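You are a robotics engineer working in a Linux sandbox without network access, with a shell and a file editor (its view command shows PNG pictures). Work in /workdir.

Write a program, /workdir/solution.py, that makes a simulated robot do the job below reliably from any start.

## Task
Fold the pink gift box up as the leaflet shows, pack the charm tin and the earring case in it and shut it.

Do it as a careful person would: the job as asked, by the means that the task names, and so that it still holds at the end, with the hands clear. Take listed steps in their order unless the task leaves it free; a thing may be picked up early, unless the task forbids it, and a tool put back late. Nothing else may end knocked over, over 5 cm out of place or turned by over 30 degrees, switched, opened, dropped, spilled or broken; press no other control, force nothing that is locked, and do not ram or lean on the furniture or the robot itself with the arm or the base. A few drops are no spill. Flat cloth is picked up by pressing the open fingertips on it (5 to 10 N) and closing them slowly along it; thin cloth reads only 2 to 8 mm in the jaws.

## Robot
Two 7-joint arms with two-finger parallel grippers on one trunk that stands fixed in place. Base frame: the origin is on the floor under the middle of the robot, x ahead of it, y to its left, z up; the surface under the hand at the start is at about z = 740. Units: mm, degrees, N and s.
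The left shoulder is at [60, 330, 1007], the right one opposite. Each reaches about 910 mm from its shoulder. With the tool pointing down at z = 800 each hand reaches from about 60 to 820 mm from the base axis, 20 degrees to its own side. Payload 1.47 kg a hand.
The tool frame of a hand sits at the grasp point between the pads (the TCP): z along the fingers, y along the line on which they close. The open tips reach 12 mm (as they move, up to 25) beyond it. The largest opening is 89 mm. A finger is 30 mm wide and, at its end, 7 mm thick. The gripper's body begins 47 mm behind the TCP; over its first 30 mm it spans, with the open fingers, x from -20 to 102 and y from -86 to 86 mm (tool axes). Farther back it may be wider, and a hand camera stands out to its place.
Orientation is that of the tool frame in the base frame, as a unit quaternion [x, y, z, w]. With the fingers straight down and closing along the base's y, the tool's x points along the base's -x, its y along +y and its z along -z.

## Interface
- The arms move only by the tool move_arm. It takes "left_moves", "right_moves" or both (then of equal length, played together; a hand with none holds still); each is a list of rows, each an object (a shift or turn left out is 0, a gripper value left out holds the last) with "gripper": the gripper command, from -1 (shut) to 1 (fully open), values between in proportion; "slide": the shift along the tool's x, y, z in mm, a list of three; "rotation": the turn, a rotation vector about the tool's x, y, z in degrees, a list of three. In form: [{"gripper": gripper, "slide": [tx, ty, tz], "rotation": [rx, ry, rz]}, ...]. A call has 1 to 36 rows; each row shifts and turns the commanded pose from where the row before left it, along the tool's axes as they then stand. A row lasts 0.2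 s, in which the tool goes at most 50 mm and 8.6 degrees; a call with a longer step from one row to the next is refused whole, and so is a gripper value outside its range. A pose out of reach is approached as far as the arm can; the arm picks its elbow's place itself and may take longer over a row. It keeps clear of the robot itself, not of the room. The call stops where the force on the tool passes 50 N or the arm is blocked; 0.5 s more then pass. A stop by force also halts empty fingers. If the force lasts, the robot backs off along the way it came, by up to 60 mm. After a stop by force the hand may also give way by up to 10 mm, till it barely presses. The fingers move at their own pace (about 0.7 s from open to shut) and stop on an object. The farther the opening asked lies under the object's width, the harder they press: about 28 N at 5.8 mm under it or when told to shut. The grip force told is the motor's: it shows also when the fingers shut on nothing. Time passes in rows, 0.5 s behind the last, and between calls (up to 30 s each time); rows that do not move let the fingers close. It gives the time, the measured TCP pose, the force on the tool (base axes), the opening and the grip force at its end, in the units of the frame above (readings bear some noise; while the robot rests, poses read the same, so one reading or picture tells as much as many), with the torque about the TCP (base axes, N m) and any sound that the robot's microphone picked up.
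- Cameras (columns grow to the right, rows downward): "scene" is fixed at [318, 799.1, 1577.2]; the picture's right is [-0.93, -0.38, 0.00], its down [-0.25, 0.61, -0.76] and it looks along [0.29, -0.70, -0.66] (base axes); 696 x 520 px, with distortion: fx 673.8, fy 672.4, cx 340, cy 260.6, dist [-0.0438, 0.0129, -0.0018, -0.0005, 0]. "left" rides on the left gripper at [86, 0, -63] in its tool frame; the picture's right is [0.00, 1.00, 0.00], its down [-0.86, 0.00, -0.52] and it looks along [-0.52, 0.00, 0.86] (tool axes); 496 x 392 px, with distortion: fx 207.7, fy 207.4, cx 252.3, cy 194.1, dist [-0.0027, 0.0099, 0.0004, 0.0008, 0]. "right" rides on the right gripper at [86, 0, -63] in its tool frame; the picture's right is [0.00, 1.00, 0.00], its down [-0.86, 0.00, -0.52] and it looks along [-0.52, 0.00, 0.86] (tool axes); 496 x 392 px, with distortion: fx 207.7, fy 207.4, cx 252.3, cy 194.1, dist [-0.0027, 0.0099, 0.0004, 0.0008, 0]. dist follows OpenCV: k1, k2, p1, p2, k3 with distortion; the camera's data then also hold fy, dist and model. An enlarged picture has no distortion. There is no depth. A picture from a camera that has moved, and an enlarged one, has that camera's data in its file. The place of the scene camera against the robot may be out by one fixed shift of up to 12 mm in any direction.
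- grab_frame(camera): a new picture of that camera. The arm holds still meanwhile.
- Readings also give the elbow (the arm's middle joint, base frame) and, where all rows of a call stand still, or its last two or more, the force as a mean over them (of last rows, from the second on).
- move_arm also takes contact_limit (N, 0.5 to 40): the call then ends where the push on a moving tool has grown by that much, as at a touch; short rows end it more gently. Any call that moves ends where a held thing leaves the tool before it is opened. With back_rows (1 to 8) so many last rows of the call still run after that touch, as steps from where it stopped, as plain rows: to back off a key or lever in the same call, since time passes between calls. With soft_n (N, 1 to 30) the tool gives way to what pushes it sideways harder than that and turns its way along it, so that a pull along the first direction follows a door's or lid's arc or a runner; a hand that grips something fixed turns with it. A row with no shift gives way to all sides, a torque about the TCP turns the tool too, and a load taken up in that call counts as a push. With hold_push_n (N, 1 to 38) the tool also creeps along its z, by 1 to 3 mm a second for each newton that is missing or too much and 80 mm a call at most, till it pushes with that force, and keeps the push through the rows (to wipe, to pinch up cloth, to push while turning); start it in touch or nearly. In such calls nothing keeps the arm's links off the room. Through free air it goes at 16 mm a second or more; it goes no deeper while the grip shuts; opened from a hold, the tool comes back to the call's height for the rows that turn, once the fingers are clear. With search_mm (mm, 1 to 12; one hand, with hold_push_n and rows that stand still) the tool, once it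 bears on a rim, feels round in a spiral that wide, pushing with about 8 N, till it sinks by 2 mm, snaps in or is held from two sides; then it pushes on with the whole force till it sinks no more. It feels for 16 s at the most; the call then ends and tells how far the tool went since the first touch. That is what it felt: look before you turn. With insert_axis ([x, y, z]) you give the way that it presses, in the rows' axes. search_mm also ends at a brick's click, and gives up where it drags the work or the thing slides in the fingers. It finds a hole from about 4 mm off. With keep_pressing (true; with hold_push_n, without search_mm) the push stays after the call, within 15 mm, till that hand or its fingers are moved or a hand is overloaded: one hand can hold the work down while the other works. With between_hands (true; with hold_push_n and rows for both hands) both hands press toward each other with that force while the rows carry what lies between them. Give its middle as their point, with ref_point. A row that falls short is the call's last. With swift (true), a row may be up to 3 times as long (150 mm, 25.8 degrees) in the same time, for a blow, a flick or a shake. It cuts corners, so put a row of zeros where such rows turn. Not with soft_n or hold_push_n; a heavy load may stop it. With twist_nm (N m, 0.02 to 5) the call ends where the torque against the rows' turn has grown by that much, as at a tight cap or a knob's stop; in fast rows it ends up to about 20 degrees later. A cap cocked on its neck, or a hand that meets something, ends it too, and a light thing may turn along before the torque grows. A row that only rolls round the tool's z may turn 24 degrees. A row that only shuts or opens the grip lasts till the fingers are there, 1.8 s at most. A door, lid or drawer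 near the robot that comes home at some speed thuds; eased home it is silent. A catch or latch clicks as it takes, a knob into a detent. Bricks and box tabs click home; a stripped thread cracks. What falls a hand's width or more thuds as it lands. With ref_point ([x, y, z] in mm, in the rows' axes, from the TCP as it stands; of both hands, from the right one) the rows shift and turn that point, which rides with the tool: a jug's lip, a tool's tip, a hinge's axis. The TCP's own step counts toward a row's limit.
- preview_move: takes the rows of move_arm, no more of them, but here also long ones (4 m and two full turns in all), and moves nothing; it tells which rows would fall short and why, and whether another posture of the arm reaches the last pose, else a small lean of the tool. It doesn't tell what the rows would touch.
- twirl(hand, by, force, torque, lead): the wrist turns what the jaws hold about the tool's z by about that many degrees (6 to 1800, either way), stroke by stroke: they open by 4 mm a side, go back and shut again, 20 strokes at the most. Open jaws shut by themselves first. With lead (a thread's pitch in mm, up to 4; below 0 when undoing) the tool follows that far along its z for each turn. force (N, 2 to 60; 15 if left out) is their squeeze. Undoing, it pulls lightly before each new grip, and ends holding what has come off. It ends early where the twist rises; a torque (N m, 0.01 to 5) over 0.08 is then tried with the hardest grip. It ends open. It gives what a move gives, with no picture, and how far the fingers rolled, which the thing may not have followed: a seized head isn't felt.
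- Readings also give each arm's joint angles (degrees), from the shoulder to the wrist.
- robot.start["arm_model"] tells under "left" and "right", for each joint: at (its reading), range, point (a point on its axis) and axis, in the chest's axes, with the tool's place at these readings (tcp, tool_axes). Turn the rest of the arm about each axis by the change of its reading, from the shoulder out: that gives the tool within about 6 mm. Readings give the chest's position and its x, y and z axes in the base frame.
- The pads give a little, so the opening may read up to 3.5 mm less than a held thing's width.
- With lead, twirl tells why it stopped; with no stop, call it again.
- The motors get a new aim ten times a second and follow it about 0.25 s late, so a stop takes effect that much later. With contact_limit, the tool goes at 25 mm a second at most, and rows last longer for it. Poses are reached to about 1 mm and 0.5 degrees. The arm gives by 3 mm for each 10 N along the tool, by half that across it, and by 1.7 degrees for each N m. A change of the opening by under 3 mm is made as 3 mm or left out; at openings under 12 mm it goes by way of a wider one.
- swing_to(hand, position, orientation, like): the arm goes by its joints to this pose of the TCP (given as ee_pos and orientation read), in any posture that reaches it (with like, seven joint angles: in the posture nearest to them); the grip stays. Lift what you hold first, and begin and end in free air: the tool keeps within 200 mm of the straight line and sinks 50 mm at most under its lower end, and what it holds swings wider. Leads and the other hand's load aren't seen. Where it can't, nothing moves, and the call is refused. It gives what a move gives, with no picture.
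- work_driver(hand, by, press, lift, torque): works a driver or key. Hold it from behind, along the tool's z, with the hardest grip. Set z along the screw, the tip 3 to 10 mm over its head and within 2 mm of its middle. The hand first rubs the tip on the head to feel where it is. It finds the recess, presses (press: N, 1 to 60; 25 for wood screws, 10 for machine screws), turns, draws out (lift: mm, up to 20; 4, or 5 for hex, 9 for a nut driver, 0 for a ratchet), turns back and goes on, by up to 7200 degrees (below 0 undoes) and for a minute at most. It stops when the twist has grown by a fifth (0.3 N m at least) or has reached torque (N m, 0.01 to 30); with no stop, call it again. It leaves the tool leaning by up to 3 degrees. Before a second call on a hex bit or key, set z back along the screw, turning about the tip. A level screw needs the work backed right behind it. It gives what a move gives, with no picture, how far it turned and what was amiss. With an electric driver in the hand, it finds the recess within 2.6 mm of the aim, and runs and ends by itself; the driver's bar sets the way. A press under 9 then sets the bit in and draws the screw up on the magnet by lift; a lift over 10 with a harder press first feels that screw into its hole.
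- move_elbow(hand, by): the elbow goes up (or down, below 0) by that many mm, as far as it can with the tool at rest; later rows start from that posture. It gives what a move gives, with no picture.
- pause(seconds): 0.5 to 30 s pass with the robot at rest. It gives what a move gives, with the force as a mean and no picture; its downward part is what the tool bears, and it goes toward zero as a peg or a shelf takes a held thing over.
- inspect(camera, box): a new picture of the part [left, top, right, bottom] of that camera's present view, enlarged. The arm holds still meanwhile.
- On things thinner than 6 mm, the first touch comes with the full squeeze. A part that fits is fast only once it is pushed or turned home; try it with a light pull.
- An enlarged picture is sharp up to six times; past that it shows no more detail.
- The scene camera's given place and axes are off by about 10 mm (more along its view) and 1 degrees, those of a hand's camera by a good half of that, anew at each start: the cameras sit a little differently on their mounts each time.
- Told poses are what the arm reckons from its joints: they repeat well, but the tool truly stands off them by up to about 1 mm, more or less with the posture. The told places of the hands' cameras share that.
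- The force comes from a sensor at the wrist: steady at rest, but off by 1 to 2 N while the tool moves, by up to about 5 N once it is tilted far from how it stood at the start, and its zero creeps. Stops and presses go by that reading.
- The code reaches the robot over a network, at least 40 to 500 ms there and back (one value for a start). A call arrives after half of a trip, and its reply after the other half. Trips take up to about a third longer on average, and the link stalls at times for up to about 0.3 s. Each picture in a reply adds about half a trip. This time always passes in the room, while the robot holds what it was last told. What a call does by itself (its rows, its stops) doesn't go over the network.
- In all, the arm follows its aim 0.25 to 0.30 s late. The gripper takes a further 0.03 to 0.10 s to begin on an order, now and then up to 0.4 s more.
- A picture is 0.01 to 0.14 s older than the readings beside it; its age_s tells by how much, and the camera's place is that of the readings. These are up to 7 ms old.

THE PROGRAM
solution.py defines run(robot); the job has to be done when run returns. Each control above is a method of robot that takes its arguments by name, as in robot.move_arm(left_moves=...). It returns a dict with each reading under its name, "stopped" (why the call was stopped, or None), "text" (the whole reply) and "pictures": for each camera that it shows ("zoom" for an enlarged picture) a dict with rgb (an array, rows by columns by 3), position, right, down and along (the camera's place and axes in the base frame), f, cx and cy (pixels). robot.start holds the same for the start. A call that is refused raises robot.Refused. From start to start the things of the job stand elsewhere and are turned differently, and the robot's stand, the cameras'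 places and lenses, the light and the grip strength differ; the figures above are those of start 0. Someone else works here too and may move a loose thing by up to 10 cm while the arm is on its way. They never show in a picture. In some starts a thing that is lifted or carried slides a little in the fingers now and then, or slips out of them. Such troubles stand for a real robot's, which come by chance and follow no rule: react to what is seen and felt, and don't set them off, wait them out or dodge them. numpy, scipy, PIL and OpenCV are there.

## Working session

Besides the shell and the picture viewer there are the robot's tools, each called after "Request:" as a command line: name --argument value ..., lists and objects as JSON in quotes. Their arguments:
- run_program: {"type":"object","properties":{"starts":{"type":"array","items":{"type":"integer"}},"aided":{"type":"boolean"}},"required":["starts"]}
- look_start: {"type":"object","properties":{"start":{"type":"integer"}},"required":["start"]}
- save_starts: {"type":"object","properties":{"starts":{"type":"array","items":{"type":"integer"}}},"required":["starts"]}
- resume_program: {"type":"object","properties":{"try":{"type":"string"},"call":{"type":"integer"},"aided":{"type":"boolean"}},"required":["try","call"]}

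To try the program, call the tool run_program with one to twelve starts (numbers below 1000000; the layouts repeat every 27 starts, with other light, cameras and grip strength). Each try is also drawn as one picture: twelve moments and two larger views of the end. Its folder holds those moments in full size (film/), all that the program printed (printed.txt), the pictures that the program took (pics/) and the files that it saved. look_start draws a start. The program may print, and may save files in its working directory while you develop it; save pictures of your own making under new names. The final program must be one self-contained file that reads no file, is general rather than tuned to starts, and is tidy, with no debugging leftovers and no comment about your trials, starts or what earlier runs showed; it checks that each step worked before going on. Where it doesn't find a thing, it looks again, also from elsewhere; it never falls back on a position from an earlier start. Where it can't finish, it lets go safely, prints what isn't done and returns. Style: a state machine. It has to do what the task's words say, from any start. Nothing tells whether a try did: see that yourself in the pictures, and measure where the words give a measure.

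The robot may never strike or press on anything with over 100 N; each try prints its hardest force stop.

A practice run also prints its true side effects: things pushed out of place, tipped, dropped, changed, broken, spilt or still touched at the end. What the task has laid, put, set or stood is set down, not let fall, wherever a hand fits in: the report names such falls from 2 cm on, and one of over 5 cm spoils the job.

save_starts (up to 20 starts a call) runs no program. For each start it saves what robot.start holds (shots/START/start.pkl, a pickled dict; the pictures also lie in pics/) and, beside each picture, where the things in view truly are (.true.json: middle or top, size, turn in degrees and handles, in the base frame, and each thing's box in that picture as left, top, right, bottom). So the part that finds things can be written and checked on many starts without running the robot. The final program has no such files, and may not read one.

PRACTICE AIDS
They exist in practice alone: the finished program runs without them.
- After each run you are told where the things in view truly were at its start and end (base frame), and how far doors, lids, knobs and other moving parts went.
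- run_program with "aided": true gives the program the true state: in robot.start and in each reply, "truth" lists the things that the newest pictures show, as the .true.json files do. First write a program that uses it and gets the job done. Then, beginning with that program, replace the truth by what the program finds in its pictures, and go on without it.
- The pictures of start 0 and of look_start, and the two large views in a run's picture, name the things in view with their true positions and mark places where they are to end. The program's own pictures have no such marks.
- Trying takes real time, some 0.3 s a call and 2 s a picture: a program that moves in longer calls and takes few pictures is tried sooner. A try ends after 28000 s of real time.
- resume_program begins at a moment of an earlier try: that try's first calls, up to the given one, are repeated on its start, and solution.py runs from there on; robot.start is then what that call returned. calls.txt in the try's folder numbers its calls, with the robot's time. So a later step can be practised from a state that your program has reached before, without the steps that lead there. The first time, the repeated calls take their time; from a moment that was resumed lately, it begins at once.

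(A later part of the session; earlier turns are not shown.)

```bash
cd /workdir; grep -n "" logs/052.txt | sed -n '/fold_ears/,$p' | sed 's/true \[\([^]]*\)\]/\1/' | sed -E 's/ (RFE|LFE|RBE|LBE)=[-0-9]*\/[-0-9]*//g; s/array//g; s/\[ +/[/g; s/ +/ /g; s/^[0-9]*://' | head -34 | cut -c1-200; echo; grep -n "" logs/049.txt | sed -n '/fold_ears/,$p' | sed 's/true \[\([^]]*\)\]/\1/' | sed -E 's/array//g; s/\[ +/[/g; s/ +/ /g; s/^[0-9]*://' | head -24 | cut -c1-250
```

```text
97 == fold_sides -> fold_ears | 496.0, 5.0, 741.0 -92.0 err[0.6 0.9] 0.3 RS=72/72 LS=72/72
100 sweep_ear l[-32.5 -50.3 15.3] F[0.5 0. -0.2] oF[0.2 -1.9 23.4] w0.0 | 497.0, 5.0, 741.0 -92.0 err[0.6 -0.1] 0.3 RS=72/72 LS=64/72
103 sweep_ear l[-32.6 50.7 15.7] F[0.3 0.7 0.1] oF[0.3 -1.7 23.5] w0.0 | 497.0, 5.0, 741.0 -92.0 err[0.6 -0.1] 0.3 RS=72/72 LS=61/72
105 look 0.88 | 497.0, 5.0, 741.0 -92.0 err[0.2 0.3] 0.2 RS=72/72 LS=61/61
110 press r[125.5 30.4 190.6] F[0.3 -0.2 0.2] oF[0.2 -3.2 24.5] w0.0 | 495.0, 4.0, 741.0 -92.0 err[-0.8 2.3] 0.2 RS=72/72 LS=61/61
111 look 0.88 | 495.0, 4.0, 741.0 -92.0 err[-0.1 0.7] 0.0 RS=72/72 LS=61/61
114 sweep_ear r[32.6 -48.7 14.3] F[0.4 -0.4 0. ] oF[0.6 -3.1 23.9] w0.0 | 496.0, 4.0, 741.0 -92.0 err[-0.1 -0.3] 0.0 RS=65/72 LS=61/61
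117 sweep_ear r[33.8 52.5 14.5] F[0.1 0. 0.1] oF[0.4 -3.3 24.9] w0.0 | 496.0, 4.0, 741.0 -92.0 err[-0.1 -0.3] 0.0 RS=63/72 LS=61/61
119 look 0.87 | 496.0, 4.0, 741.0 -92.0 err[0.2 0.1] 0.0 RS=63/63 LS=61/61
122 stand_sides | 494.0, 4.0, 742.0 -92.0 err[0.2 2.1] 0.0 RS=73/63 LS=72/61
125 look 0.96 | 494.0, 4.0, 742.0 -92.0 err[-0. 0.7] 0.1 RS=73/72 LS=72/72
125 == fold_ears -> roll_front_wall | 494.0, 4.0, 742.0 -92.0 err[-0. 0.7] 0.1 RS=73/72 LS=72/72
130 press r[125.3 31.1 190.9] F[0.2 -0.3 -0. ] oF[-0.4 -2.9 20.1] w0.0 | 494.0, 4.0, 741.0 -92.0 err[-0. 0.7] 0.1 RS=73/72 LS=72/72
131 look 0.87 | 494.0, 4.0, 741.0 -92.0 err[-0. 0.8] 0.1 RS=73/72 LS=72/72
136 crease_front_wall r[14.9 -156.6 33.7] F[0.3 -0.3 0.2] oF[-0. -2. 19.2] w0.0 | 495.0, 3.0, 741.0 -92.0 err[-1. -0.2] 0.1 FW=42/0 RS=71/72 LS=71/72
139 bear_on_back_ears l[0. 65.7 39.3] F[0.3 0.7 9.8] oF[0.2 -0.3 0.1] w77.5 | 494.0, 4.0, 741.0 -92.0 err[-0. 0.8] 0.1 FW=39/45 RS=92/72 LS=92/72
141 bend_wall_top r[43.7 -42.3 45.4] F[0.1 -1.8 3.6] oF[0.6 0.6 8. ] w58.5 | 494.0, 4.0, 741.0 -92.0 err[-0. 0.8] 0.1 FW=90/45 WT=68/0 IW=20/0 RS=92/72 LS=92/72
142 stop stopped in row 12 (right hand): the held thing left the tool
145 pinch_inner_wall r[44.7 -62.9 8.3] F[0.4 0.5 0.4] oF[0.9 0.4 4. ] w9.2 | 495.0, 4.0, 741.0 -92.0 err[0. -0.2] 0.1 FW=90/45 WT=69/45 IW=111/45 RS=92/72 LS=92/72
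146 . g0 l[0.1 62.9 87.9] F[0.4 0.4 -0.9] oF[-0.1 -0.2 0.2] w74.5 | 495.0, 4.0, 742.0 -92.0 err[0. -0.2] 0.1 FW=90/45 WT=69/45 IW=111/45 RS=92/72 LS=92/72
147 . g23 l[-50.4 -63.8 62.2] F[0.9 0.3 -0.5] oF[0.2 0.1 -0.1] w0.0 | 495.0, 4.0, 742.0 -92.0 err[0. -0.2] 0.1 FW=90/45 WT=69/45 IW=111/45 RS=92/72 LS=92/72
148 . g23 l[-50.5 -64.4 60.3] F[0.7 0.8 -0.6] oF[0.3 -0.2 0. ] w0.0 | 495.0, 4.0, 742.0 -92.0 err[0. -0.2] 0.1 FW=90/45 WT=69/45 IW=111/45 RS=92/72 LS=92/72
149 . g22 l[-51.1 -65. 58.1] F[1.5 1.8 1.3] oF[-0.3 -0.9 0.1] w0.0 | 494.0, 5.0, 742.0 -92.0 err[1. 0.8] 0.1 FW=90/45 WT=69/45 IW=111/45 RS=92/72 LS=92/72
150 . g23 l[-51.2 -65.2 57.4] F[1.7 1. 6.1] oF[-0.8 -0.9 0.1] w0.0 | 494.0, 5.0, 742.0 -92.0 err[1. 0.8] 0.1 FW=90/45 WT=69/45 IW=111/45 RS=92/72 LS=92/72
151 . g23 l[-51.3 -65.2 57.1] F[2.3 1.1 10.2] oF[-1. -0.8 0.1] w0.0 | 494.0, 5.0, 742.0 -92.0 err[1. 0.8] 0.1 FW=90/45 WT=69/45 IW=111/45 RS=92/72 LS=92/72
152 . g22 l[-51.3 -65.2 57.1] F[3. 0. 14.4] oF[-1.1 -0.6 0.1] w0.0 | 494.0, 5.0, 742.0 -92.0 err[1. 0.8] 0.1 FW=90/45 WT=69/45 IW=111/45 RS=92/72 LS=92/72
153 . g1 r[45.3 -67.2 8.9] F[1.2 1.7 0.8] oF[2.9 -0.2 14.6] w16.3 | 493.0, 4.0, 741.0 -92.0 err[-0.1 1.8] 0.1 FW=90/45 WT=70/45 IW=108/45 RS=92/72 LS=92/72
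154 . g23 l[-51.1 -65.4 56.6] F[1.5 -1.1 20.6] oF[1.6 2. 0.4] w0.0 | 493.0, 4.0, 741.0 -92.0 err[-0.1 1.8] 0.1 FW=90/45 WT=70/45 IW=108/45 RS=92/72 LS=92/72
155 . g23 l[-51.1 -65.4 56.6] F[2.3 -0.6 23.8] oF[1.6 2. 0.4] w0.0 | 493.0, 4.0, 741.0 -92.0 err[-0.1 1.8] 0.1 FW=90/45 WT=70/45 IW=108/45 RS=92/72 LS=92/72
156 . g23 l[-51.1 -65.4 56.5] F[2.7 -2.6 29.9] oF[1.5 2.2 0.1] w0.0 | 493.0, 4.0, 741.0 -92.0 err[-0.1 1.8] 0.1 FW=90/45 WT=70/45 IW=108/45 RS=92/72 LS=92/72
157 . g23 l[-51.2 -65.3 56.4] F[3.1 -3.3 35.4] oF[1.5 2.4 -0. ] w0.0 | 493.0, 4.0, 741.0 -92.0 err[-0.1 1.8] 0.1 FW=90/45 WT=70/45 IW=108/45 RS=88/72 LS=88/72
158 . g0 r[44.8 -68.3 13.3] F[0.5 -0. 0.1] oF[3.2 -3.1 35.3] w59.8 | 493.0, 4.0, 741.0 -92.0 err[-0.1 1.8] 0.1 FW=90/45 WT=70/45 IW=108/45 RS=88/72 LS=88/72
159 . g22 l[-49.1 -61.9 63.6] F[1. 0.6 -0.7] oF[0.8 -1.1 2.5] w0.0 | 493.0, 5.0, 741.0 -92.0 err[0.9 1.8] 0.1 FW=89/45 WT=59/45 IW=91/45 RS=87/72 LS=87/72
159 press_tabs_home l[-49.1 -61.9 63.6] F[1. 0.6 -0.7] oF[0.8 -1.1 2.5] w0.0 | 493.0, 5.0, 741.0 -92.0 err[0.9 1.8] 0.1 FW=89/45 WT=59/45 IW=91/45 RS=87/72 LS=87/72

106 == fold_sides -> fold_ears | 446.0, 1.0, 741.0 -89.0 err[-0.6 0.5] 0.2 RS=74/73 LS=73/73
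109 sweep_ear l[-33.9 -50.6 14. ] F[0.1 -0.2 -0.1] oF[0.1 -2.4 25.8] w0.0 | 446.0, 1.0, 741.0 -89.0 err[-0.6 0.5] 0.2 RS=74/73 LS=66/73 LFE=121/0
112 sweep_ear l[-34.1 50.1 14.1] F[0. 0. -0.2] oF[0.3 -2.7 26.1] w0.0 | 446.0, 1.0, 741.0 -89.0 err[-0.6 0.5] 0.2 RS=74/73 LS=59/73 LFE=82/0 LBE=120/0
114 look 0.89 | 447.0, 1.0, 741.0 -89.0 err[-0.8 -0.1] 0.2 RS=74/73 LS=59/59 LFE=82/82 LBE=92/91
119 press r[125.3 21.7 191.3] F[-0. 0.2 -0.3] oF[-1.5 -6. 26.9] w0.0 | 446.0, 0.0, 741.0 -89.0 err[-1.8 0.9] 0.2 RS=74/73 LS=59/59 LFE=82/82 LBE=92/91
120 look 0.88 | 446.0, 0.0, 741.0 -89.0 err[-1.9 -0. ] 0.0 RS=74/73 LS=59/59 LFE=82/81 LBE=92/91
123 sweep_ear r[32.9 -49.9 15.2] F[0. 0. 0.] oF[-0.2 -3.4 25.1] w0.0 | 446.0, 0.0, 741.0 -89.0 err[-1.9 -0. ] 0.0 RS=65/73 RFE=120/0 LS=59/59 LFE=82/81 LBE=92/91
126 sweep_ear r[33.1 50.2 15.1] F[0.3 0.2 0.1] oF[-0.2 -3.2 25.5] w0.0 | 446.0, 0.0, 741.0 -89.0 err[-1.9 -0. ] 0.0 RS=64/73 RFE=80/0 RBE=120/0 LS=59/59 LFE=82/81 LBE=92/91
128 look 0.85 | 446.0, 0.0, 741.0 -89.0 err[-1.7 0.7] 0.0 RS=64/64 RFE=80/81 RBE=92/91 LS=59/59 LFE=82/81 LBE=92/91
131 stand_sides | 445.0, 1.0, 742.0 -89.0 err[-0.7 1.7] 0.0 RS=74/64 RFE=80/81 RBE=92/91 LS=74/59 LFE=82/81 LBE=92/91
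134 look 0.93 | 445.0, 1.0, 742.0 -89.0 err[-1.5 0.5] -0.0 RS=74/74 RFE=80/81 RBE=92/91 LS=74/74 LFE=82/82 LBE=92/91
134 == fold_ears -> roll_front_wall | 445.0, 1.0, 742.0 -89.0 err[-1.5 0.5] -0.0 RS=74/74 RFE=80/81 RBE=92/91 LS=74/74 LFE=82/82 LBE=92/91
139 press r[125.4 22.7 191.4] F[0. 0. -0.4] oF[-0.5 -4.7 21.8] w0.0 | 445.0, 1.0, 741.0 -89.0 err[-1.5 0.5] -0.0 RS=74/74 RFE=80/81 RBE=92/91 LS=74/74 LFE=82/82 LBE=92/91
140 look 0.89 | 445.0, 1.0, 741.0 -89.0 err[-1.6 0.9] -0.1 RS=74/74 RFE=80/81 RBE=92/91 LS=74/74 LFE=82/82 LBE=92/91
145 crease_front_wall r[15. -156.2 33.4] F[0. 0.3 -0.5] oF[-0.5 -2.7 20.4] w0.0 | 446.0, 1.0, 741.0 -89.0 err[-1.6 -0.1] -0.1 FW=43/0 RS=72/74 RFE=80/81 RBE=92/91 LS=73/74 LFE=82/82 LBE=92/91
151 bear_on_back_ears l[-1.1 65. 22.3] F[-0.5 -0.1 5.7] oF[0.1 0.2 -0.5] w78.8 | 445.0, 2.0, 741.0 -89.0 err[-0.6 0.9] -0.1 FW=40/45 RS=92/74 RFE=88/81 RBE=95/91 LS=92/74 LFE=88/82 LBE=96/91
153 bend_wall_top r[44.3 -42.5 43.3] F[-0.2 0.4 -0.5] oF[0.2 -0.2 0. ] w57.6 | 517.0, -2.0, 741.0 -81.0 err[-5.7 -71. ] -8.1 FW=46/45 RS=73/74 RFE=80/81 RBE=92/91 LS=72/74 LFE=82/82 LBE=92/91
156 pinch_inner_wall TROUBLE the inner wall is not against the front wall | 501.0, -17.0, 742.0 -89.0 err[-20.5 -54.8] -0.1 FW=7/45 WT=75/45 IW=8/45 RS=73/74 RFE=80/81 RBE=92/91 LS=72/74 LFE=81/82 LBE=92/91
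156 roll_front_wall TROUBLE the inner wall is not against the front wall | 501.0, -17.0, 742.0 -89.0 err[-20.5 -54.8] -0.1 FW=7/45 WT=75/45 IW=8/45 RS=73/74 RFE=80/81 RBE=92/91 LS=72/74 LFE=81/82 LBE=92/91
165 look TROUBLE the box is not to be seen as it should be | 526.0, -16.0, 742.0 -89.0 err[-19.9 -79.8] -0.1 FW=20/45 WT=42/45 IW=1/45 RS=73/74 RFE=80/81 RBE=92/91 LS=72/74 LFE=81/82 LBE=92/91
169 look TROUBLE the box is not to be seen as it should be | 526.0, -16.0, 742.0 -89.0 err[-19.9 -79.8] -0.1 FW=20/45 WT=42/45 IW=1/45 RS=73/74 RFE=80/81 RBE=92/91 LS=72/74 LFE=81/82 LBE=92/91
171 recover | 526.0, -16.0, 742.0 -89.0 err[-19.9 -79.8] -0.1 FW=20/45 WT=42/45 IW=1/45 RS=73/74 RFE=80/81 RBE=92/91 LS=72/74 LFE=81/82 LBE=92/91
174 stop stopped in row 1 (left hand): the force on the tool changed 
174 press TROUBLE a hand met something on its way down | 526.0, -16.0, 742.0 -89.0 err[-19.9 -79.8] -0.1 FW=20/45 WT=42/45 IW=1/45 RS=73/74 RFE=80/81 RBE=92/91 LS=73/74 LFE=83/82 LBE=92/91
```

```bash
cd /workdir; ls -t my | head -70 | tr '\n' ' '; echo; sed -n '117,121p;150,153p' runs/063_start15/calls.txt | cut -c1-400; echo; for n in 44 45 46 47 48 50 51 53 54; do echo "--- $n"; grep -E "bear_on|heard|pinch_inner_wall |press_tabs_home|\. g[0-9]* r" logs/0$n.txt | grep -v raise | sed 's/true \[[^]]*\]//' | sed -E 's/ (RFE|LFE|RS|LS|FW)=[-0-9]*\/[-0-9]*//g; s/\/[0-9]+//g; s/array//g; s/\[ +/[/g; s/ +/ /g' | cut -c1-150 | head -7; done
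```

```text
ev.png cal12.png a.png roll1.png clampz.png s1.jpg items.png mos2.png mos1.png ov.png mos.png cal1.png rights.jpg tops.jpg rect.jpg rect.png leaf.jpg scenes2.jpg scenes1.jpg scenes0.jpg 
117 269.9 s move_arm
118 275.2 s move_arm
119 276.9 s move_arm
120 280.8 s move_arm
121 281.0 s grab_frame
150 353.9 s swing_to
151 356.0 s move_arm
152 359.6 s move_arm
153 361.7 s move_arm

--- 44
138 bear_on_back_ears l[3.5 64.3 38.5] F[1. 0.4 10.4] oF[0.1 -0.1 0. ] w78.5 | -89.0 err[1.1 1.5] -0.2 RBE=88 LBE=90
163 bear_on_back_ears l[2.2 64.9 38. ] F[-0.3 0.3 10.1] oF[0.1 -0.1 -0.2] w78.8 | -88.0 err[0.4 1.2] -0.4 WT=33 IW=6 RBE=87 LBE=90
171 pinch_inner_wall r[44.3 -62.5 10.6] F[-1.2 1.2 1.7] oF[0.3 -0.2 4.8] w9.1 | -88.0 err[0.3 -0.8] -0.4 WT=72 IW=109 RBE=100 LBE=100
179 !! heard: click, click
179 . g1 r[45.3 -67.2 8.3] F[-0. 1.4 -1.3] oF[0.1 -1.6 16.6] w16.9 | -88.0 err[-0.6 0.3] -0.4 WT=86 IW=94 RBE=91 LBE=90
184 . g0 r[45. -68.1 13.4] F[0.1 0. -0.4] oF[0.9 -4. 39.5] w60.1 | -89.0 err[-0.6 0.3] 0.6 WT=94 IW=87 RBE=91 LBE=90
185 press_tabs_home l[-50.5 -63.3 61.7] F[-0.5 0. 0.3] oF[-0. -0.1 -0.1] w0.0 | -89.0 err[1.4 2.2] 0.6 WT=94 IW=86 RBE=91 LBE=90
--- 45
152 bear_on_back_ears l[2.2 65.8 37.6] F[0.2 0.5 10.7] oF[-0. 0. 0.3] w77.1 | -90.0 err[0.3 -0.6] 0.2 RBE=85 LBE=89
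157 pinch_inner_wall r[45. -62.9 9.2] F[-0.7 3.2 0.1] oF[0.9 -0.1 7.7] w9.3 | -90.0 err[0.3 -0.6] 0.2 WT=69 IW=111 RBE=87 LBE=94
167 . g1 r[45.2 -67.5 9.1] F[-0. 1.9 -0.1] oF[1.7 -1.9 17.1] w16.5 | -91.0 err[-0.7 1.4] 1.2 WT=70 IW=108 RBE=88 LBE=90
168 !! heard: click, click
173 . g0 r[44.6 -68. 13.8] F[0.4 -0.2 0.1] oF[3.2 -2.4 36.8] w60.0 | -91.0 err[-0.7 1.4] 1.2 WT=92 IW=88 RBE=88 LBE=90
174 press_tabs_home l[-50.7 -62.5 63.9] F[-0.2 0.2 0.2] oF[0.5 -0.3 -0.1] w0.0 | -91.0 err[1.3 3.4] 1.2 WT=92 IW=87 RBE=88 LBE=90
--- 46
140 bear_on_back_ears l[1.6 64.5 37.9] F[0. -0.2 9.3] oF[0.4 0.2 0.5] w78.0 | -92.0 err[1. 2.] -0.3 RBE=88 LBE=88
147 pinch_inner_wall r[43.9 -61.4 8.7] F[-1.9 2.9 0.4] oF[2.1 -0.3 10.8] w9.6 | -92.0 err[2.2 -1. ] -0.3 WT=69 IW=111 RBE=95 LBE=93
157 . g1 r[45.1 -67.8 8.3] F[-0. 1.6 -0.1] oF[2.6 -2.4 18.6] w16.8 | -93.0 err[0.1 1. ] 0.7 WT=70 IW=109 RBE=91 LBE=90
158 !! heard: click, click
163 . g0 r[45.2 -68.7 12.8] F[0. -0.5 0.2] oF[4.9 -2.4 39. ] w59.6 | -93.0 err[0.1 1. ] 0.7 WT=93 IW=88 RBE=91 LBE=90
164 press_tabs_home l[-50.2 -63.4 61.5] F[-0. 0.1 -0.4] oF[-0.1 -0.5 0.2] w0.0 | -93.0 err[2. 3.] 0.7 WT=92 IW=87 RBE=91 LBE=90
--- 47
170 bear_on_back_ears l[-1. 66.2 39.6] F[-2.1 -0.6 13.7] oF[-0. 0.3 -0.2] w78.9 | -92.0 err[-0.3 0.4] 0.1 RBE=88 LBE=87
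175 pinch_inner_wall r[44.9 -62.8 8.9] F[-1.3 2.3 3. ] oF[1.1 -0.4 4.5] w9.2 | -92.0 err[-0.3 -0.6] 0.1 WT=70 IW=110 RBE=100 LBE=100
185 !! heard: click, click
185 . g0 r[44.8 -66.9 8.6] F[0.5 1.3 0.5] oF[3.1 -1.4 13.9] w16.5 | -92.0 err[-0.3 -0.6] 0.1 WT=84 IW=97 RBE=92 LBE=91
191 . g0 r[44.4 -67.4 12.7] F[-0.1 0.1 0.2] oF[3.5 -1.1 34.5] w60.1 | -92.0 err[-0.3 0.4] 0.1 WT=93 IW=88 RBE=92 LBE=91
192 press_tabs_home l[-50.3 -63.2 63.1] F[0.4 -1. -0.9] oF[-0.1 -0.1 0.4] w0.0 | -92.0 err[0.6 1.4] 0.1 WT=92 IW=87 RBE=92 LBE=91
--- 48
167 bear_on_back_ears l[-1.3 66.2 40.4] F[-2.9 -1.4 15.1] oF[0.6 0.1 -0.2] w78.8 | -87.0 err[-0.2 -0.2] -0.4 RBE=87 LBE=88
175 pinch_inner_wall r[45.2 -61.4 9.4] F[-0.6 2.6 2.2] oF[0.3 -0.4 6.4] w9.2 | -87.0 err[-0.3 -2.2] -0.4 WT=70 IW=110 RBE=94 LBE=100
183 . g2 r[45.3 -67. 8.6] F[0.4 2.3 -0.9] oF[-0.3 -1.3 18.5] w16.8 | -88.0 err[-1.2 -0.1] 0.6 WT=71 IW=108 RBE=90 LBE=91
184 !! heard: click, click
188 . g0 r[44.8 -68.1 12.9] F[0.3 0.1 -0.1] oF[0.2 -0.1 36.4] w60.0 | -88.0 err[-1.1 0.9] 0.6 WT=93 IW=87 RBE=90 LBE=90
189 press_tabs_home l[-50. -63.5 60.7] F[-0.2 -0.7 0.2] oF[0.2 -0. 0.1] w0.0 | -88.0 err[-0.1 1.8] 0.6 WT=93 IW=86 RBE=90 LBE=90
--- 50
140 bear_on_back_ears l[2.1 65.5 37.6] F[0.5 0.6 10.3] oF[0.1 1.2 0.7] w77.3 | -92.0 err[-0.8 0.6] -0.5 RBE=86 LBE=88
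144 pinch_inner_wall TROUBLE the arm was stopped: passed its limit (injected) | -92.0 err[-0.8 -0.4] -0.5 WT=80 IW=52 RBE=90 LBE=93
162 bear_on_back_ears l[4.3 66. 38.2] F[1.3 0.4 10.7] oF[-0. 1. 1.1] w77.3 | -92.0 err[-0.9 0.9] -0.2 WT=42 IW=26 RBE=87 LBE=88
163 . g0 r[45.3 -98.6 107.6] F[0.1 1.4 0.7] oF[1.5 0.2 10.6] w80.0 | -92.0 err[-0.9 0.9] -0.2 WT=42 IW=26 RBE=87 LBE=88
164 . g9 r[44.2 -43.5 47.9] F[1.1 -4.1 7.6] oF[0.8 1.5 9. ] w61.6 | -91.0 err[1.2 -3.1] -1.2 WT=52 IW=41 RBE=94 LBE=93
165 . g10 r[44.2 -43.4 47.8] F[1.3 -4.2 7.6] oF[0.7 1.2 9.2] w61.6 | -91.0 err[1.2 -3.1] -1.2 WT=52 IW=41 RBE=94 LBE=93
171 pinch_inner_wall r[45.3 -64.8 8.5] F[-0.4 -0.3 -3.6] oF[0.6 0.7 4.8] w9.7 | -92.0 err[-0.9 0.9] -0.2 WT=57 IW=122 RBE=100 LBE=97
--- 51
152 bear_on_back_ears l[1.7 65.3 33.6] F[0.1 -0.2 9.9] oF[-1.3 0.2 -0.5] w77.7 | -91.0 err[0.9 0.6] -0.4 RBE=90 LBE=90
158 pinch_inner_wall r[43.9 -61.9 10.4] F[-1.1 2.4 4. ] oF[0.7 -0.6 4.6] w9.3 | -91.0 err[1.9 -1.3] -0.4 WT=71 IW=110 RBE=100 LBE=98
167 !! heard: click, click
167 . g0 r[45. -67.4 8.4] F[0.2 0.7 -0.6] oF[2.4 -0.7 14.8] w16.5 | -92.0 err[0.9 0.6] 0.6 WT=87 IW=93 RBE=91 LBE=90
173 . g0 r[44.8 -67.8 12.7] F[-0.2 0. -0.2] oF[1.7 -2.1 38.2] w60.0 | -92.0 err[0.9 0.6] 0.6 WT=93 IW=87 RBE=91 LBE=90
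174 press_tabs_home l[-49.7 -63.7 62. ] F[-0.2 -0.9 0.2] oF[-0.2 -0.2 -0.1] w0.0 | -92.0 err[1.8 2.7] 0.6 WT=93 IW=86 RBE=91 LBE=90
--- 53
136 bear_on_back_ears l[0.3 64.3 41.6] F[-2.5 -0.7 16.6] oF[-0.1 0.1 -0.1] w78.7 | -88.0 err[-0.1 0.1] -0.3 RBE=89 LBE=90
141 pinch_inner_wall r[44.4 -62.1 9.9] F[-0.6 3.3 0.6] oF[0.1 0.1 8.9] w9.2 | -88.0 err[-0.1 -1.9] -0.3 WT=69 IW=111 RBE=92 LBE=93
150 . g1 r[45.5 -67.5 8.3] F[-0.4 2.8 0.3] oF[0.8 -0.9 15.7] w16.8 | -89.0 err[-1.1 -0.8] 0.7 WT=70 IW=110 RBE=92 LBE=92
152 !! heard: click, click
156 . g0 r[44.9 -68.1 13.3] F[0.1 0.3 0.1] oF[3.4 -0.4 35.3] w60.5 | -90.0 err[-2.1 0.2] 1.7 WT=92 IW=88 RBE=92 LBE=92
157 press_tabs_home l[-51.1 -63.9 62.7] F[0.1 0.5 0. ] oF[0.1 0.2 0.2] w0.0 | -89.0 err[-1. 2.2] 0.7 WT=92 IW=87 RBE=92 LBE=92
--- 54
134 bear_on_back_ears l[-1.5 66.8 40.3] F[-2.1 -0.4 12.6] oF[0.2 0.1 0.3] w79.2 | -91.0 err[0.2 0.9] -0.6 RBE=88 LBE=87
140 pinch_inner_wall r[45. -63. 9.4] F[-1.1 1.8 2.6] oF[1. -0.1 4.3] w9.2 | -92.0 err[-1.8 -1.1] 0.4 WT=70 IW=110 RBE=100 LBE=101
148 !! heard: click, click
148 . g0 r[45.5 -68.2 7.9] F[0.2 0.6 -0.2] oF[2.1 0.7 12. ] w16.5 | -93.0 err[-2.8 0.8] 1.4 WT=81 IW=98 RBE=92 LBE=91
155 . g0 r[45. -68.5 13.3] F[0.2 -0.2 0.2] oF[3.1 0.6 36.2] w60.5 | -93.0 err[-2.8 1.8] 1.4 WT=93 IW=87 RBE=92 LBE=91
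156 press_tabs_home l[-50.5 -63.1 61.6] F[0.2 0.1 -0.5] oF[0. -0.3 0.3] w0.0 | -93.0 err[-1.9 2.9] 1.4 WT=93 IW=86 RBE=92 LBE=91
```

View /workdir/runs/063_start26/film.png

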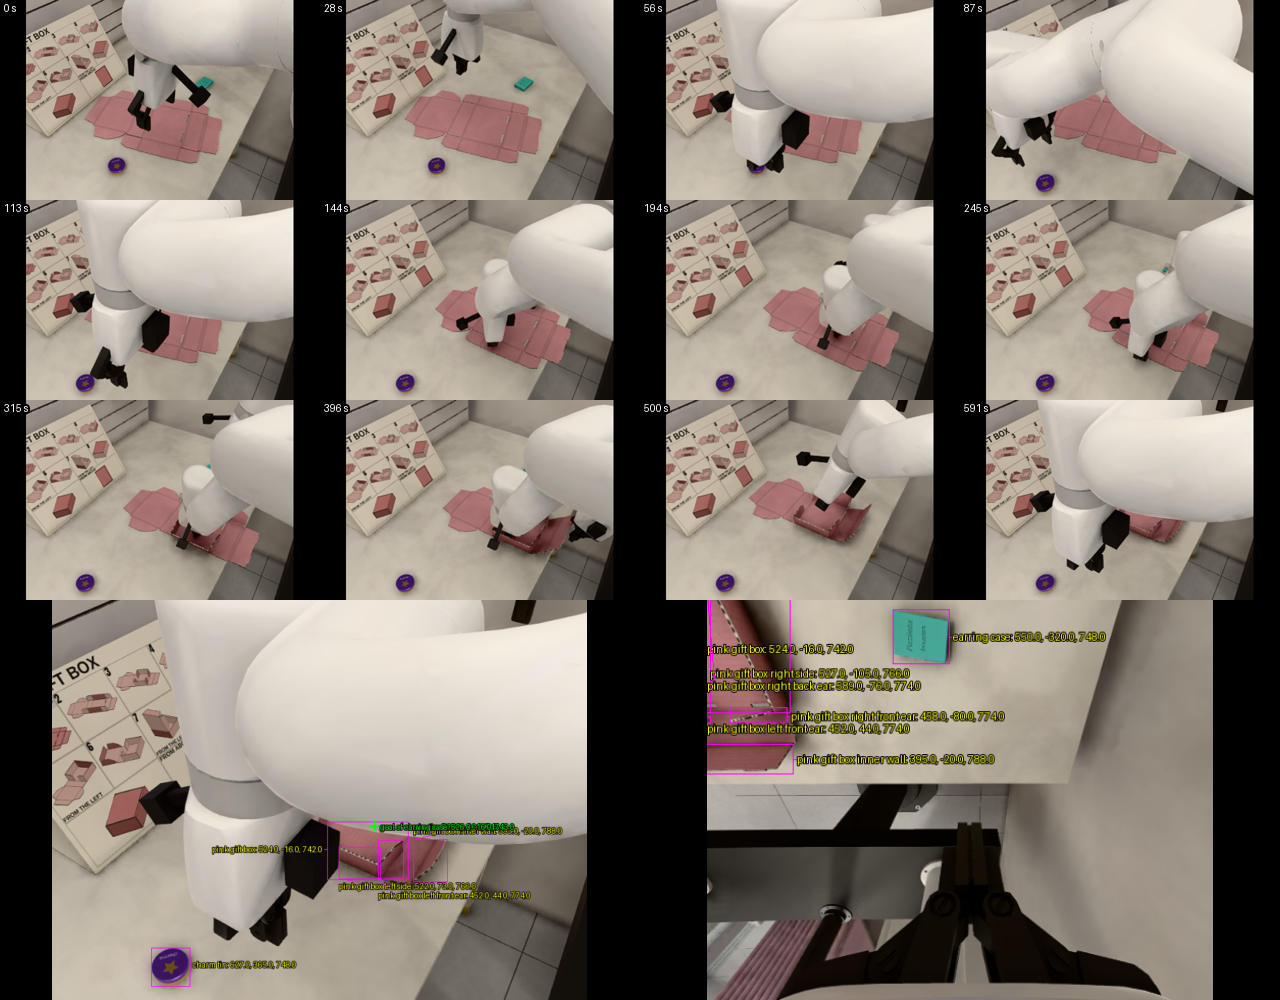

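View /workdir/my/clampz.png

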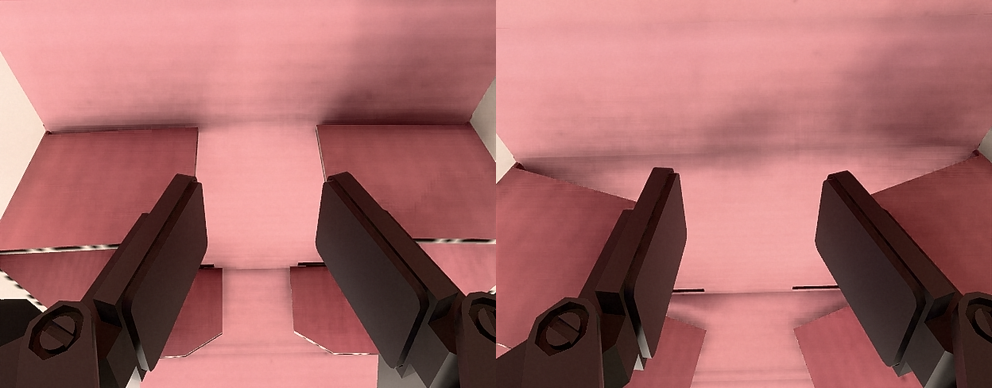

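```bash
cd /workdir; cat exp_roll.py | head -60; ls runs | tr '\n' ' '
```

```text
def clamp(j,final,zend,y=EAR_HINGE,lean=12):
    def at(height, opening): return j.box.pose((0, y, height), downward(Y, (0, lean)), opening)
    j.go(LEFT, at(OVER_WALLS, WIDE))
    steps=[(z,WIDE+(final-WIDE)*p) for z,p in ((59,0),(56,.28),(53,.55),(50,.8),(47,1),(41,1),(35,1),(zend,1))]
    j.arms.move(LEFT, [at(64, WIDE)] + [at(*step) for step in steps for _ in range(3)]+STILL*2, step=10); j.tag('clamp',LEFT)
def rollsteps(j,pics=()):
    a=j.arms; I=j.on_inner_wall
    def go(t,p):
        a.move(RIGHT,p+STILL*2); j.tag(t,RIGHT)
        if t in pics: j.robot.inspect(camera='left',box=[110,130,400,390]); j.robot.inspect(camera='right',box=[80,80,420,380])
    go('fw',[I((x,5,5)) for x in range(40,91,10)])
    go('wt35',[I((90,x,8)) for x in (15,25,35)])
    go('wt55',[I((90,x,8)) for x in (45,55)])
    go('open',[I((90,55,8),w) for w in np.linspace(4,52,9)])
    go('flat',[I((90,x,10),52) for x in (60,70,80)])
    for cs in ((10,20,30),(40,50),(60,68),(76,),(83,)):
        go(f'iw{cs[-1]}',[I((90,90,x),None,25*max(0,1-x/70)) for x in cs for _ in range(2)])
    go('pinch',[j.astride(FRONT, 15, np.array([58.4, 18]), 0, 9.4)._replace(opening=7)] * 3)
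def fresh(j):
    for h in HANDS: j.arms.settle(h)
    j.arms.shift(LEFT,Z*40); j.arms.settle(LEFT)
def roll2(j,pics=()):
    a=j.arms
    def I(folds,r,opening=SHUT,lean=25):
        return j.astride(FRONT,15,pad_against(*outer_face(folds,(WALL,WALL_TOP,r)),lean),lean,opening)
    def go(t,p):
        a.move(RIGHT,p+STILL*2); j.tag(t,RIGHT)
        if t in pics: j.robot.inspect(camera='right',box=[80,80,420,380])
    go('fw',[I((x,5,5),44) for x in range(40,91,10)])
    go('wt35',[I((90,x,8),r) for x,r in ((10,43),(20,42),(30,41))])
    go('wt55',[I((90,x,8),r) for x,r in ((40,40),(50,39))])
    go('open',[I((90,50,8),39+5*p,4+52*p) for p in np.linspace(0,1,9)])
    go('flat',[I((90,x,c),r,56) for x,c,r in ((58,10,44),(65,14,43.5),(70,20,43))])
    for cs in (((35,41,18),(50,39,12)),((65,37,8),),((80,34.5,5),),((92,32.5,4),),((102,31,3),)):
        go(f'iw{cs[-1][0]}',[I((90,70,c),r,None,l) for c,r,l in cs for _ in range(3)])
    go('pinch',[j.astride(FRONT, 15, np.array([58.4, 25]), 2, 9.4)._replace(opening=7)] * 3)
def roll3(j,pics=()):
    a=j.arms
    def I(folds,r,opening=SHUT,lean=25):
        return j.astride(FRONT,15,pad_against(*outer_face(folds,(WALL,WALL_TOP,r)),lean),lean,opening)
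    def go(t,p):
        a.move(RIGHT,p+STILL*2); j.tag(t,RIGHT)
        if t in pics: j.robot.inspect(camera='right',box=[80,80,420,380])
    go('fw',[I((x,4,4),r) for x,r in ((35,46),(45,46),(55,46),(65,46),(75,45),(83,44),(90,42))])
    go('wt35',[I((90,x,8),r) for x,r in ((8,39.5),(18,37),(30,34))])
    go('wt55',[I((90,x,10),r) for x,r in ((40,31.5),(52,29),(62,27))])
    go('open',[I((90,45,6),27),I((90,25,4),29)]+[I((90,25,4),29+17*p,4+52*p) for p in np.linspace(0,1,6)])
    go('flat',[I((90,x,c),r,56) for x,c,r in ((35,6,46),(48,8,45),(58,10,44),(65,14,43),(70,20,42))])
    for cs in (((35,40,18),(50,38,12)),((65,36,8),),((80,34,5),),((92,32,4),),((102,30.5,3),)):
        go(f'iw{cs[-1][0]}',[I((90,70,c),r,None,l) for c,r,l in cs for _ in range(3)])
    go('pinch',[j.astride(FRONT, 15, np.array([58.4, 25]), 2, 9.4)._replace(opening=7)] * 3)
def roll4(j,pics=(),R=45,x2=45):
    a=j.arms
    def I(folds,r,opening=SHUT,lean=25,x=15):
        return j.astride(FRONT,x,pad_against(*outer_face(folds,(WALL,WALL_TOP,r)),lean),lean,opening)
    def go(t,p):
        a.move(RIGHT,p+STILL*2); j.tag(t,RIGHT)
        if t in pics: j.robot.inspect(camera='right',box=[80,80,420,380])
    go('fw',[I((x,4,4),r) for x,r in ((35,46),(45,46),(55,46),(65,46),(75,45),(83,44),(90,42))])
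    go('wt55',[I((90,x,8),r) for x,r in ((8,39.5),(18,37),(30,34),(40,32),(52,30))])
003_start15 004_start23 005_start23 006_start23 007_start23 008_start23 009_start23 010_start23 011_start23 012_start23 013_start21 014_start21 015_start21 016_start21 017_start21 018_start21 019_start21 020_start21 021_start21 022_start21 023_start21 024_start21 025_start21 026_start21 027_start21 028_start21 029_start21 030_start21 031_start21 032_start21 033_start21 034_start21 035_start21 036_start21 037_start21 038_start21 039_start21 040_start21 041_start21 042_start21 043_start21 044_start21 045_start21 046_start21 047_start21 048_start21 049_start21 050_start21 051_start21 052_start21 053_start21 054_start21 055_start21 056_start21 057_start0 057_start14 057_start19 057_start22 058_start0 058_start1 058_start2 058_start3 058_start4 058_start5 058_start6 058_start7 058_start8 058_start9 059_start6 060_start8 061_start4 062_start0 062_start10 062_start11 062_start12 062_start13 062_start14 062_start15 062_start16 062_start17 062_start18 062_start19 062_start25 063_start10 063_start12 063_start13 063_start14 063_start15 063_start19 063_start20 063_start23 063_start24 063_start26 063_start4 063_start7 
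```

```bash
cd /workdir; grep -H "clamp\|deeper\| z[0-9]" logs/00*.txt logs/01[0-7].txt | sed 's/true \[[^]]*\]//' | sed -E 's/\/[0-9]+//g; s/oF\[[^]]*\]//; s/array//g; s/\[ +/[/g; s/ +/ /g' | cut -c1-170 | head -60; ls state | grep -E "^(049|052|043|044|045|053)_" | tr '\n' ' '; ls runs/063_start26
```

```text
logs.txt:109 final 66 z43 l[-0.3 64.2 44.2] F[0.2 -0.1 4.1] w66.3 | -91.0 err[-0.8 -0.3] -0.4 RS=90 RFE=81 RBE=91 LS=90 LFE=79 LBE=90
logs.txt:110 z39 l[-0.2 64.1 41.6] F[0.3 -0.4 6.5] w67.6 | -91.0 err[-0.8 -0.3] -0.4 RS=92 RFE=81 RBE=91 LS=92 LFE=79 LBE=90
logs.txt:111 z35 l[0.5 64.9 39. ] F[0.2 0.5 9. ] w68.4 | -91.0 err[-0.8 -0.3] -0.4 RS=92 RFE=81 RBE=90 LS=92 LFE=79 LBE=90
logs.txt:112 z31 l[1.1 66.2 36.8] F[0.2 0.3 11. ] w68.9 | -91.0 err[-0.8 -0.3] -0.4 RS=92 RFE=81 RBE=90 LS=92 LFE=79 LBE=90
logs.txt:114 z27 l[0.7 66.5 33.3] F[-0. 1.7 11.7] w69.2 | -91.0 err[-0.8 -0.3] -0.4 RS=92 RFE=81 RBE=92 LS=92 LFE=79 LBE=90
logs.txt:115 z23 l[-0.6 64.1 25. ] F[-0.8 0.6 6.3] w68.1 | -91.0 err[-0.8 -0.3] -0.4 RS=74 RFE=81 RBE=97 LS=92 LFE=79 LBE=92
logs.txt:116 z19 l[-1.1 64.4 21.9] F[-1.5 -0.1 6.2] w68.4 | -91.0 err[-0.8 -0.3] -0.4 RS=77 RFE=81 RBE=97 LS=92 LFE=79 LBE=92
logs.txt:117 z15 l[-1.3 64.5 18.1] F[-1.5 -0. 6.7] w68.4 | -91.0 err[-0.8 -0.3] -0.4 RS=78 RFE=81 RBE=98 LS=92 LFE=79 LBE=94
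logs.txt:122 final 74 z43 l[0.4 62.6 45.5] F[0.3 -0. 4.2] w74.9 | -91.0 err[-1.4 -0.4] -0.5 RS=88 RFE=81 RBE=90 LS=88 LFE=79 LBE=90
logs.txt:123 z39 l[0.3 63.3 41.7] F[0.2 -0.5 4.2] w75.7 | -91.0 err[-1.4 -0.4] -0.5 RS=91 RFE=81 RBE=89 LS=91 LFE=79 LBE=88
logs.txt:124 z35 l[0.3 63.6 40.4] F[-0.8 -0.9 8.6] w76.4 | -91.0 err[-1.4 -0.4] -0.5 RS=92 RFE=81 RBE=89 LS=92 LFE=79 LBE=88
logs.txt:125 z31 l[1.6 64.6 38.7] F[-0. -0.7 11.5] w76.4 | -91.0 err[-1.4 -0.4] -0.5 RS=92 RFE=81 RBE=88 LS=92 LFE=79 LBE=88
logs.txt:127 z27 l[1.5 64.5 35.4] F[0.2 0.3 11.2] w77.2 | -91.0 err[-1.4 -0.4] -0.5 RS=92 RFE=81 RBE=88 LS=92 LFE=79 LBE=88
logs.txt:128 z23 l[0.9 65. 30.5] F[0.2 0.7 10. ] w78.5 | -91.0 err[-1.4 -0.4] -0.5 RS=92 RFE=81 RBE=88 LS=92 LFE=79 LBE=88
logs.txt:129 z19 l[0.8 65.3 26.1] F[0.1 1. 9.2] w78.8 | -91.0 err[-1.4 -0.4] -0.5 RS=92 RFE=81 RBE=88 LS=92 LFE=79 LBE=88
logs.txt:130 z15 l[1.3 63.5 21. ] F[0.4 0.6 7.5] w78.5 | -91.0 err[-1.4 -0.4] -0.5 RS=92 RFE=81 RBE=90 LS=92 LFE=79 LBE=89
logs.txt:136 final 84 z43 l[0.3 63.4 45. ] F[0.4 -0.1 4. ] w85.3 | -91.0 err[-0.5 -0.5] -0.5 RS=86 RFE=81 RBE=90 LS=87 LFE=79 LBE=88
logs.txt:137 z39 l[0.5 63.4 42.4] F[0.4 0.3 5.1] w86.1 | -91.0 err[-0.5 -0.5] -0.5 RS=88 RFE=81 RBE=89 LS=89 LFE=79 LBE=88
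logs.txt:138 z35 l[0.8 64.1 39.7] F[-0.5 -0.3 6.9] w86.8 | -91.0 err[-0.5 -0.5] -0.5 RS=91 RFE=81 RBE=88 LS=92 LFE=79 LBE=87
logs.txt:139 z31 l[-0.2 65.3 38.6] F[-3. -1. 11.6] w87.6 | -91.0 err[-0.5 -0.5] -0.5 RS=92 RFE=81 RBE=88 LS=92 LFE=79 LBE=87
logs.txt:141 z27 l[2.1 64.6 34.5] F[-3.3 -0.9 14.1] w87.6 | -91.0 err[-0.5 -0.5] -0.5 RS=92 RFE=81 RBE=88 LS=92 LFE=79 LBE=87
logs.txt:142 z23 l[1.5 65. 30.1] F[0.3 0.1 8.9] w88.4 | -91.0 err[-0.5 -0.5] -0.5 RS=92 RFE=81 RBE=88 LS=92 LFE=79 LBE=87
logs.txt:143 z19 l[1. 65.1 25.9] F[0.3 0.3 8.8] w88.9 | -91.0 err[-0.5 -0.5] -0.5 RS=92 RFE=81 RBE=88 LS=92 LFE=79 LBE=87
logs.txt:144 z15 l[1.3 64.2 20.2] F[0.3 0.4 7.1] w88.4 | -91.0 err[-0.5 -0.5] -0.5 RS=92 RFE=81 RBE=89 LS=92 LFE=79 LBE=88
logs.txt:109 clamp l[-0.5 62. 25.5] F[0.1 0.1 9.4] w80.3 | -91.0 err[-0.8 -0.3] -0.4 FW=38 RS=92 RFE=88 RBE=90 LS=92 LFE=88 LBE=88
logs.txt:110 clamp l[0.3 63.6 34.3] F[-0.1 0.1 6.5] w72.0 | -91.0 err[-0.8 -0.3] -0.4 FW=39 RS=92 RFE=88 RBE=91 LS=92 LFE=88 LBE=91
logs.txt:110 clamp l[0.3 65. 35.1] F[0.1 0.1 9. ] w77.5 | -91.0 err[-0.8 -0.3] -0.4 FW=39 RS=92 RFE=88 RBE=89 LS=92 LFE=88 LBE=87
logs.txt:110 clamp l[0.8 65.1 36.2] F[0.1 0.1 10.2] w78.0 | -91.0 err[-0.8 -0.3] -0.4 FW=39 RS=92 RFE=88 RBE=89 LS=92 LFE=88 LBE=88
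043_127.pkl 043_26.pkl 043_54.pkl 043_64.pkl 043_67.pkl 043_99.pkl 044_124.pkl 044_188.pkl 044_220.pkl 044_231.pkl 044_247.pkl 044_26.pkl 044_262.pkl 044_282.pkl 044_301.pkl 044_51.pkl 044_61.pkl 044_64.pkl 044_96.pkl 045_110.pkl 045_138.pkl 045_177.pkl 045_214.pkl 045_225.pkl 045_240.pkl 045_255.pkl 045_26.pkl 045_275.pkl 045_294.pkl 045_52.pkl 045_62.pkl 045_72.pkl 045_75.pkl 049_106.pkl 049_134.pkl 049_26.pkl 049_52.pkl 049_62.pkl 049_72.pkl 049_75.pkl 052_125.pkl 052_26.pkl 052_52.pkl 052_62.pkl 052_65.pkl 052_97.pkl 053_122.pkl 053_160.pkl 053_194.pkl 053_205.pkl 053_221.pkl 053_236.pkl 053_26.pkl 053_274.pkl 053_293.pkl 053_39.pkl 053_49.pkl 053_59.pkl 053_62.pkl 053_94.pkl calls.txt
film
film.png
pics
printed.txt
solution.py
```

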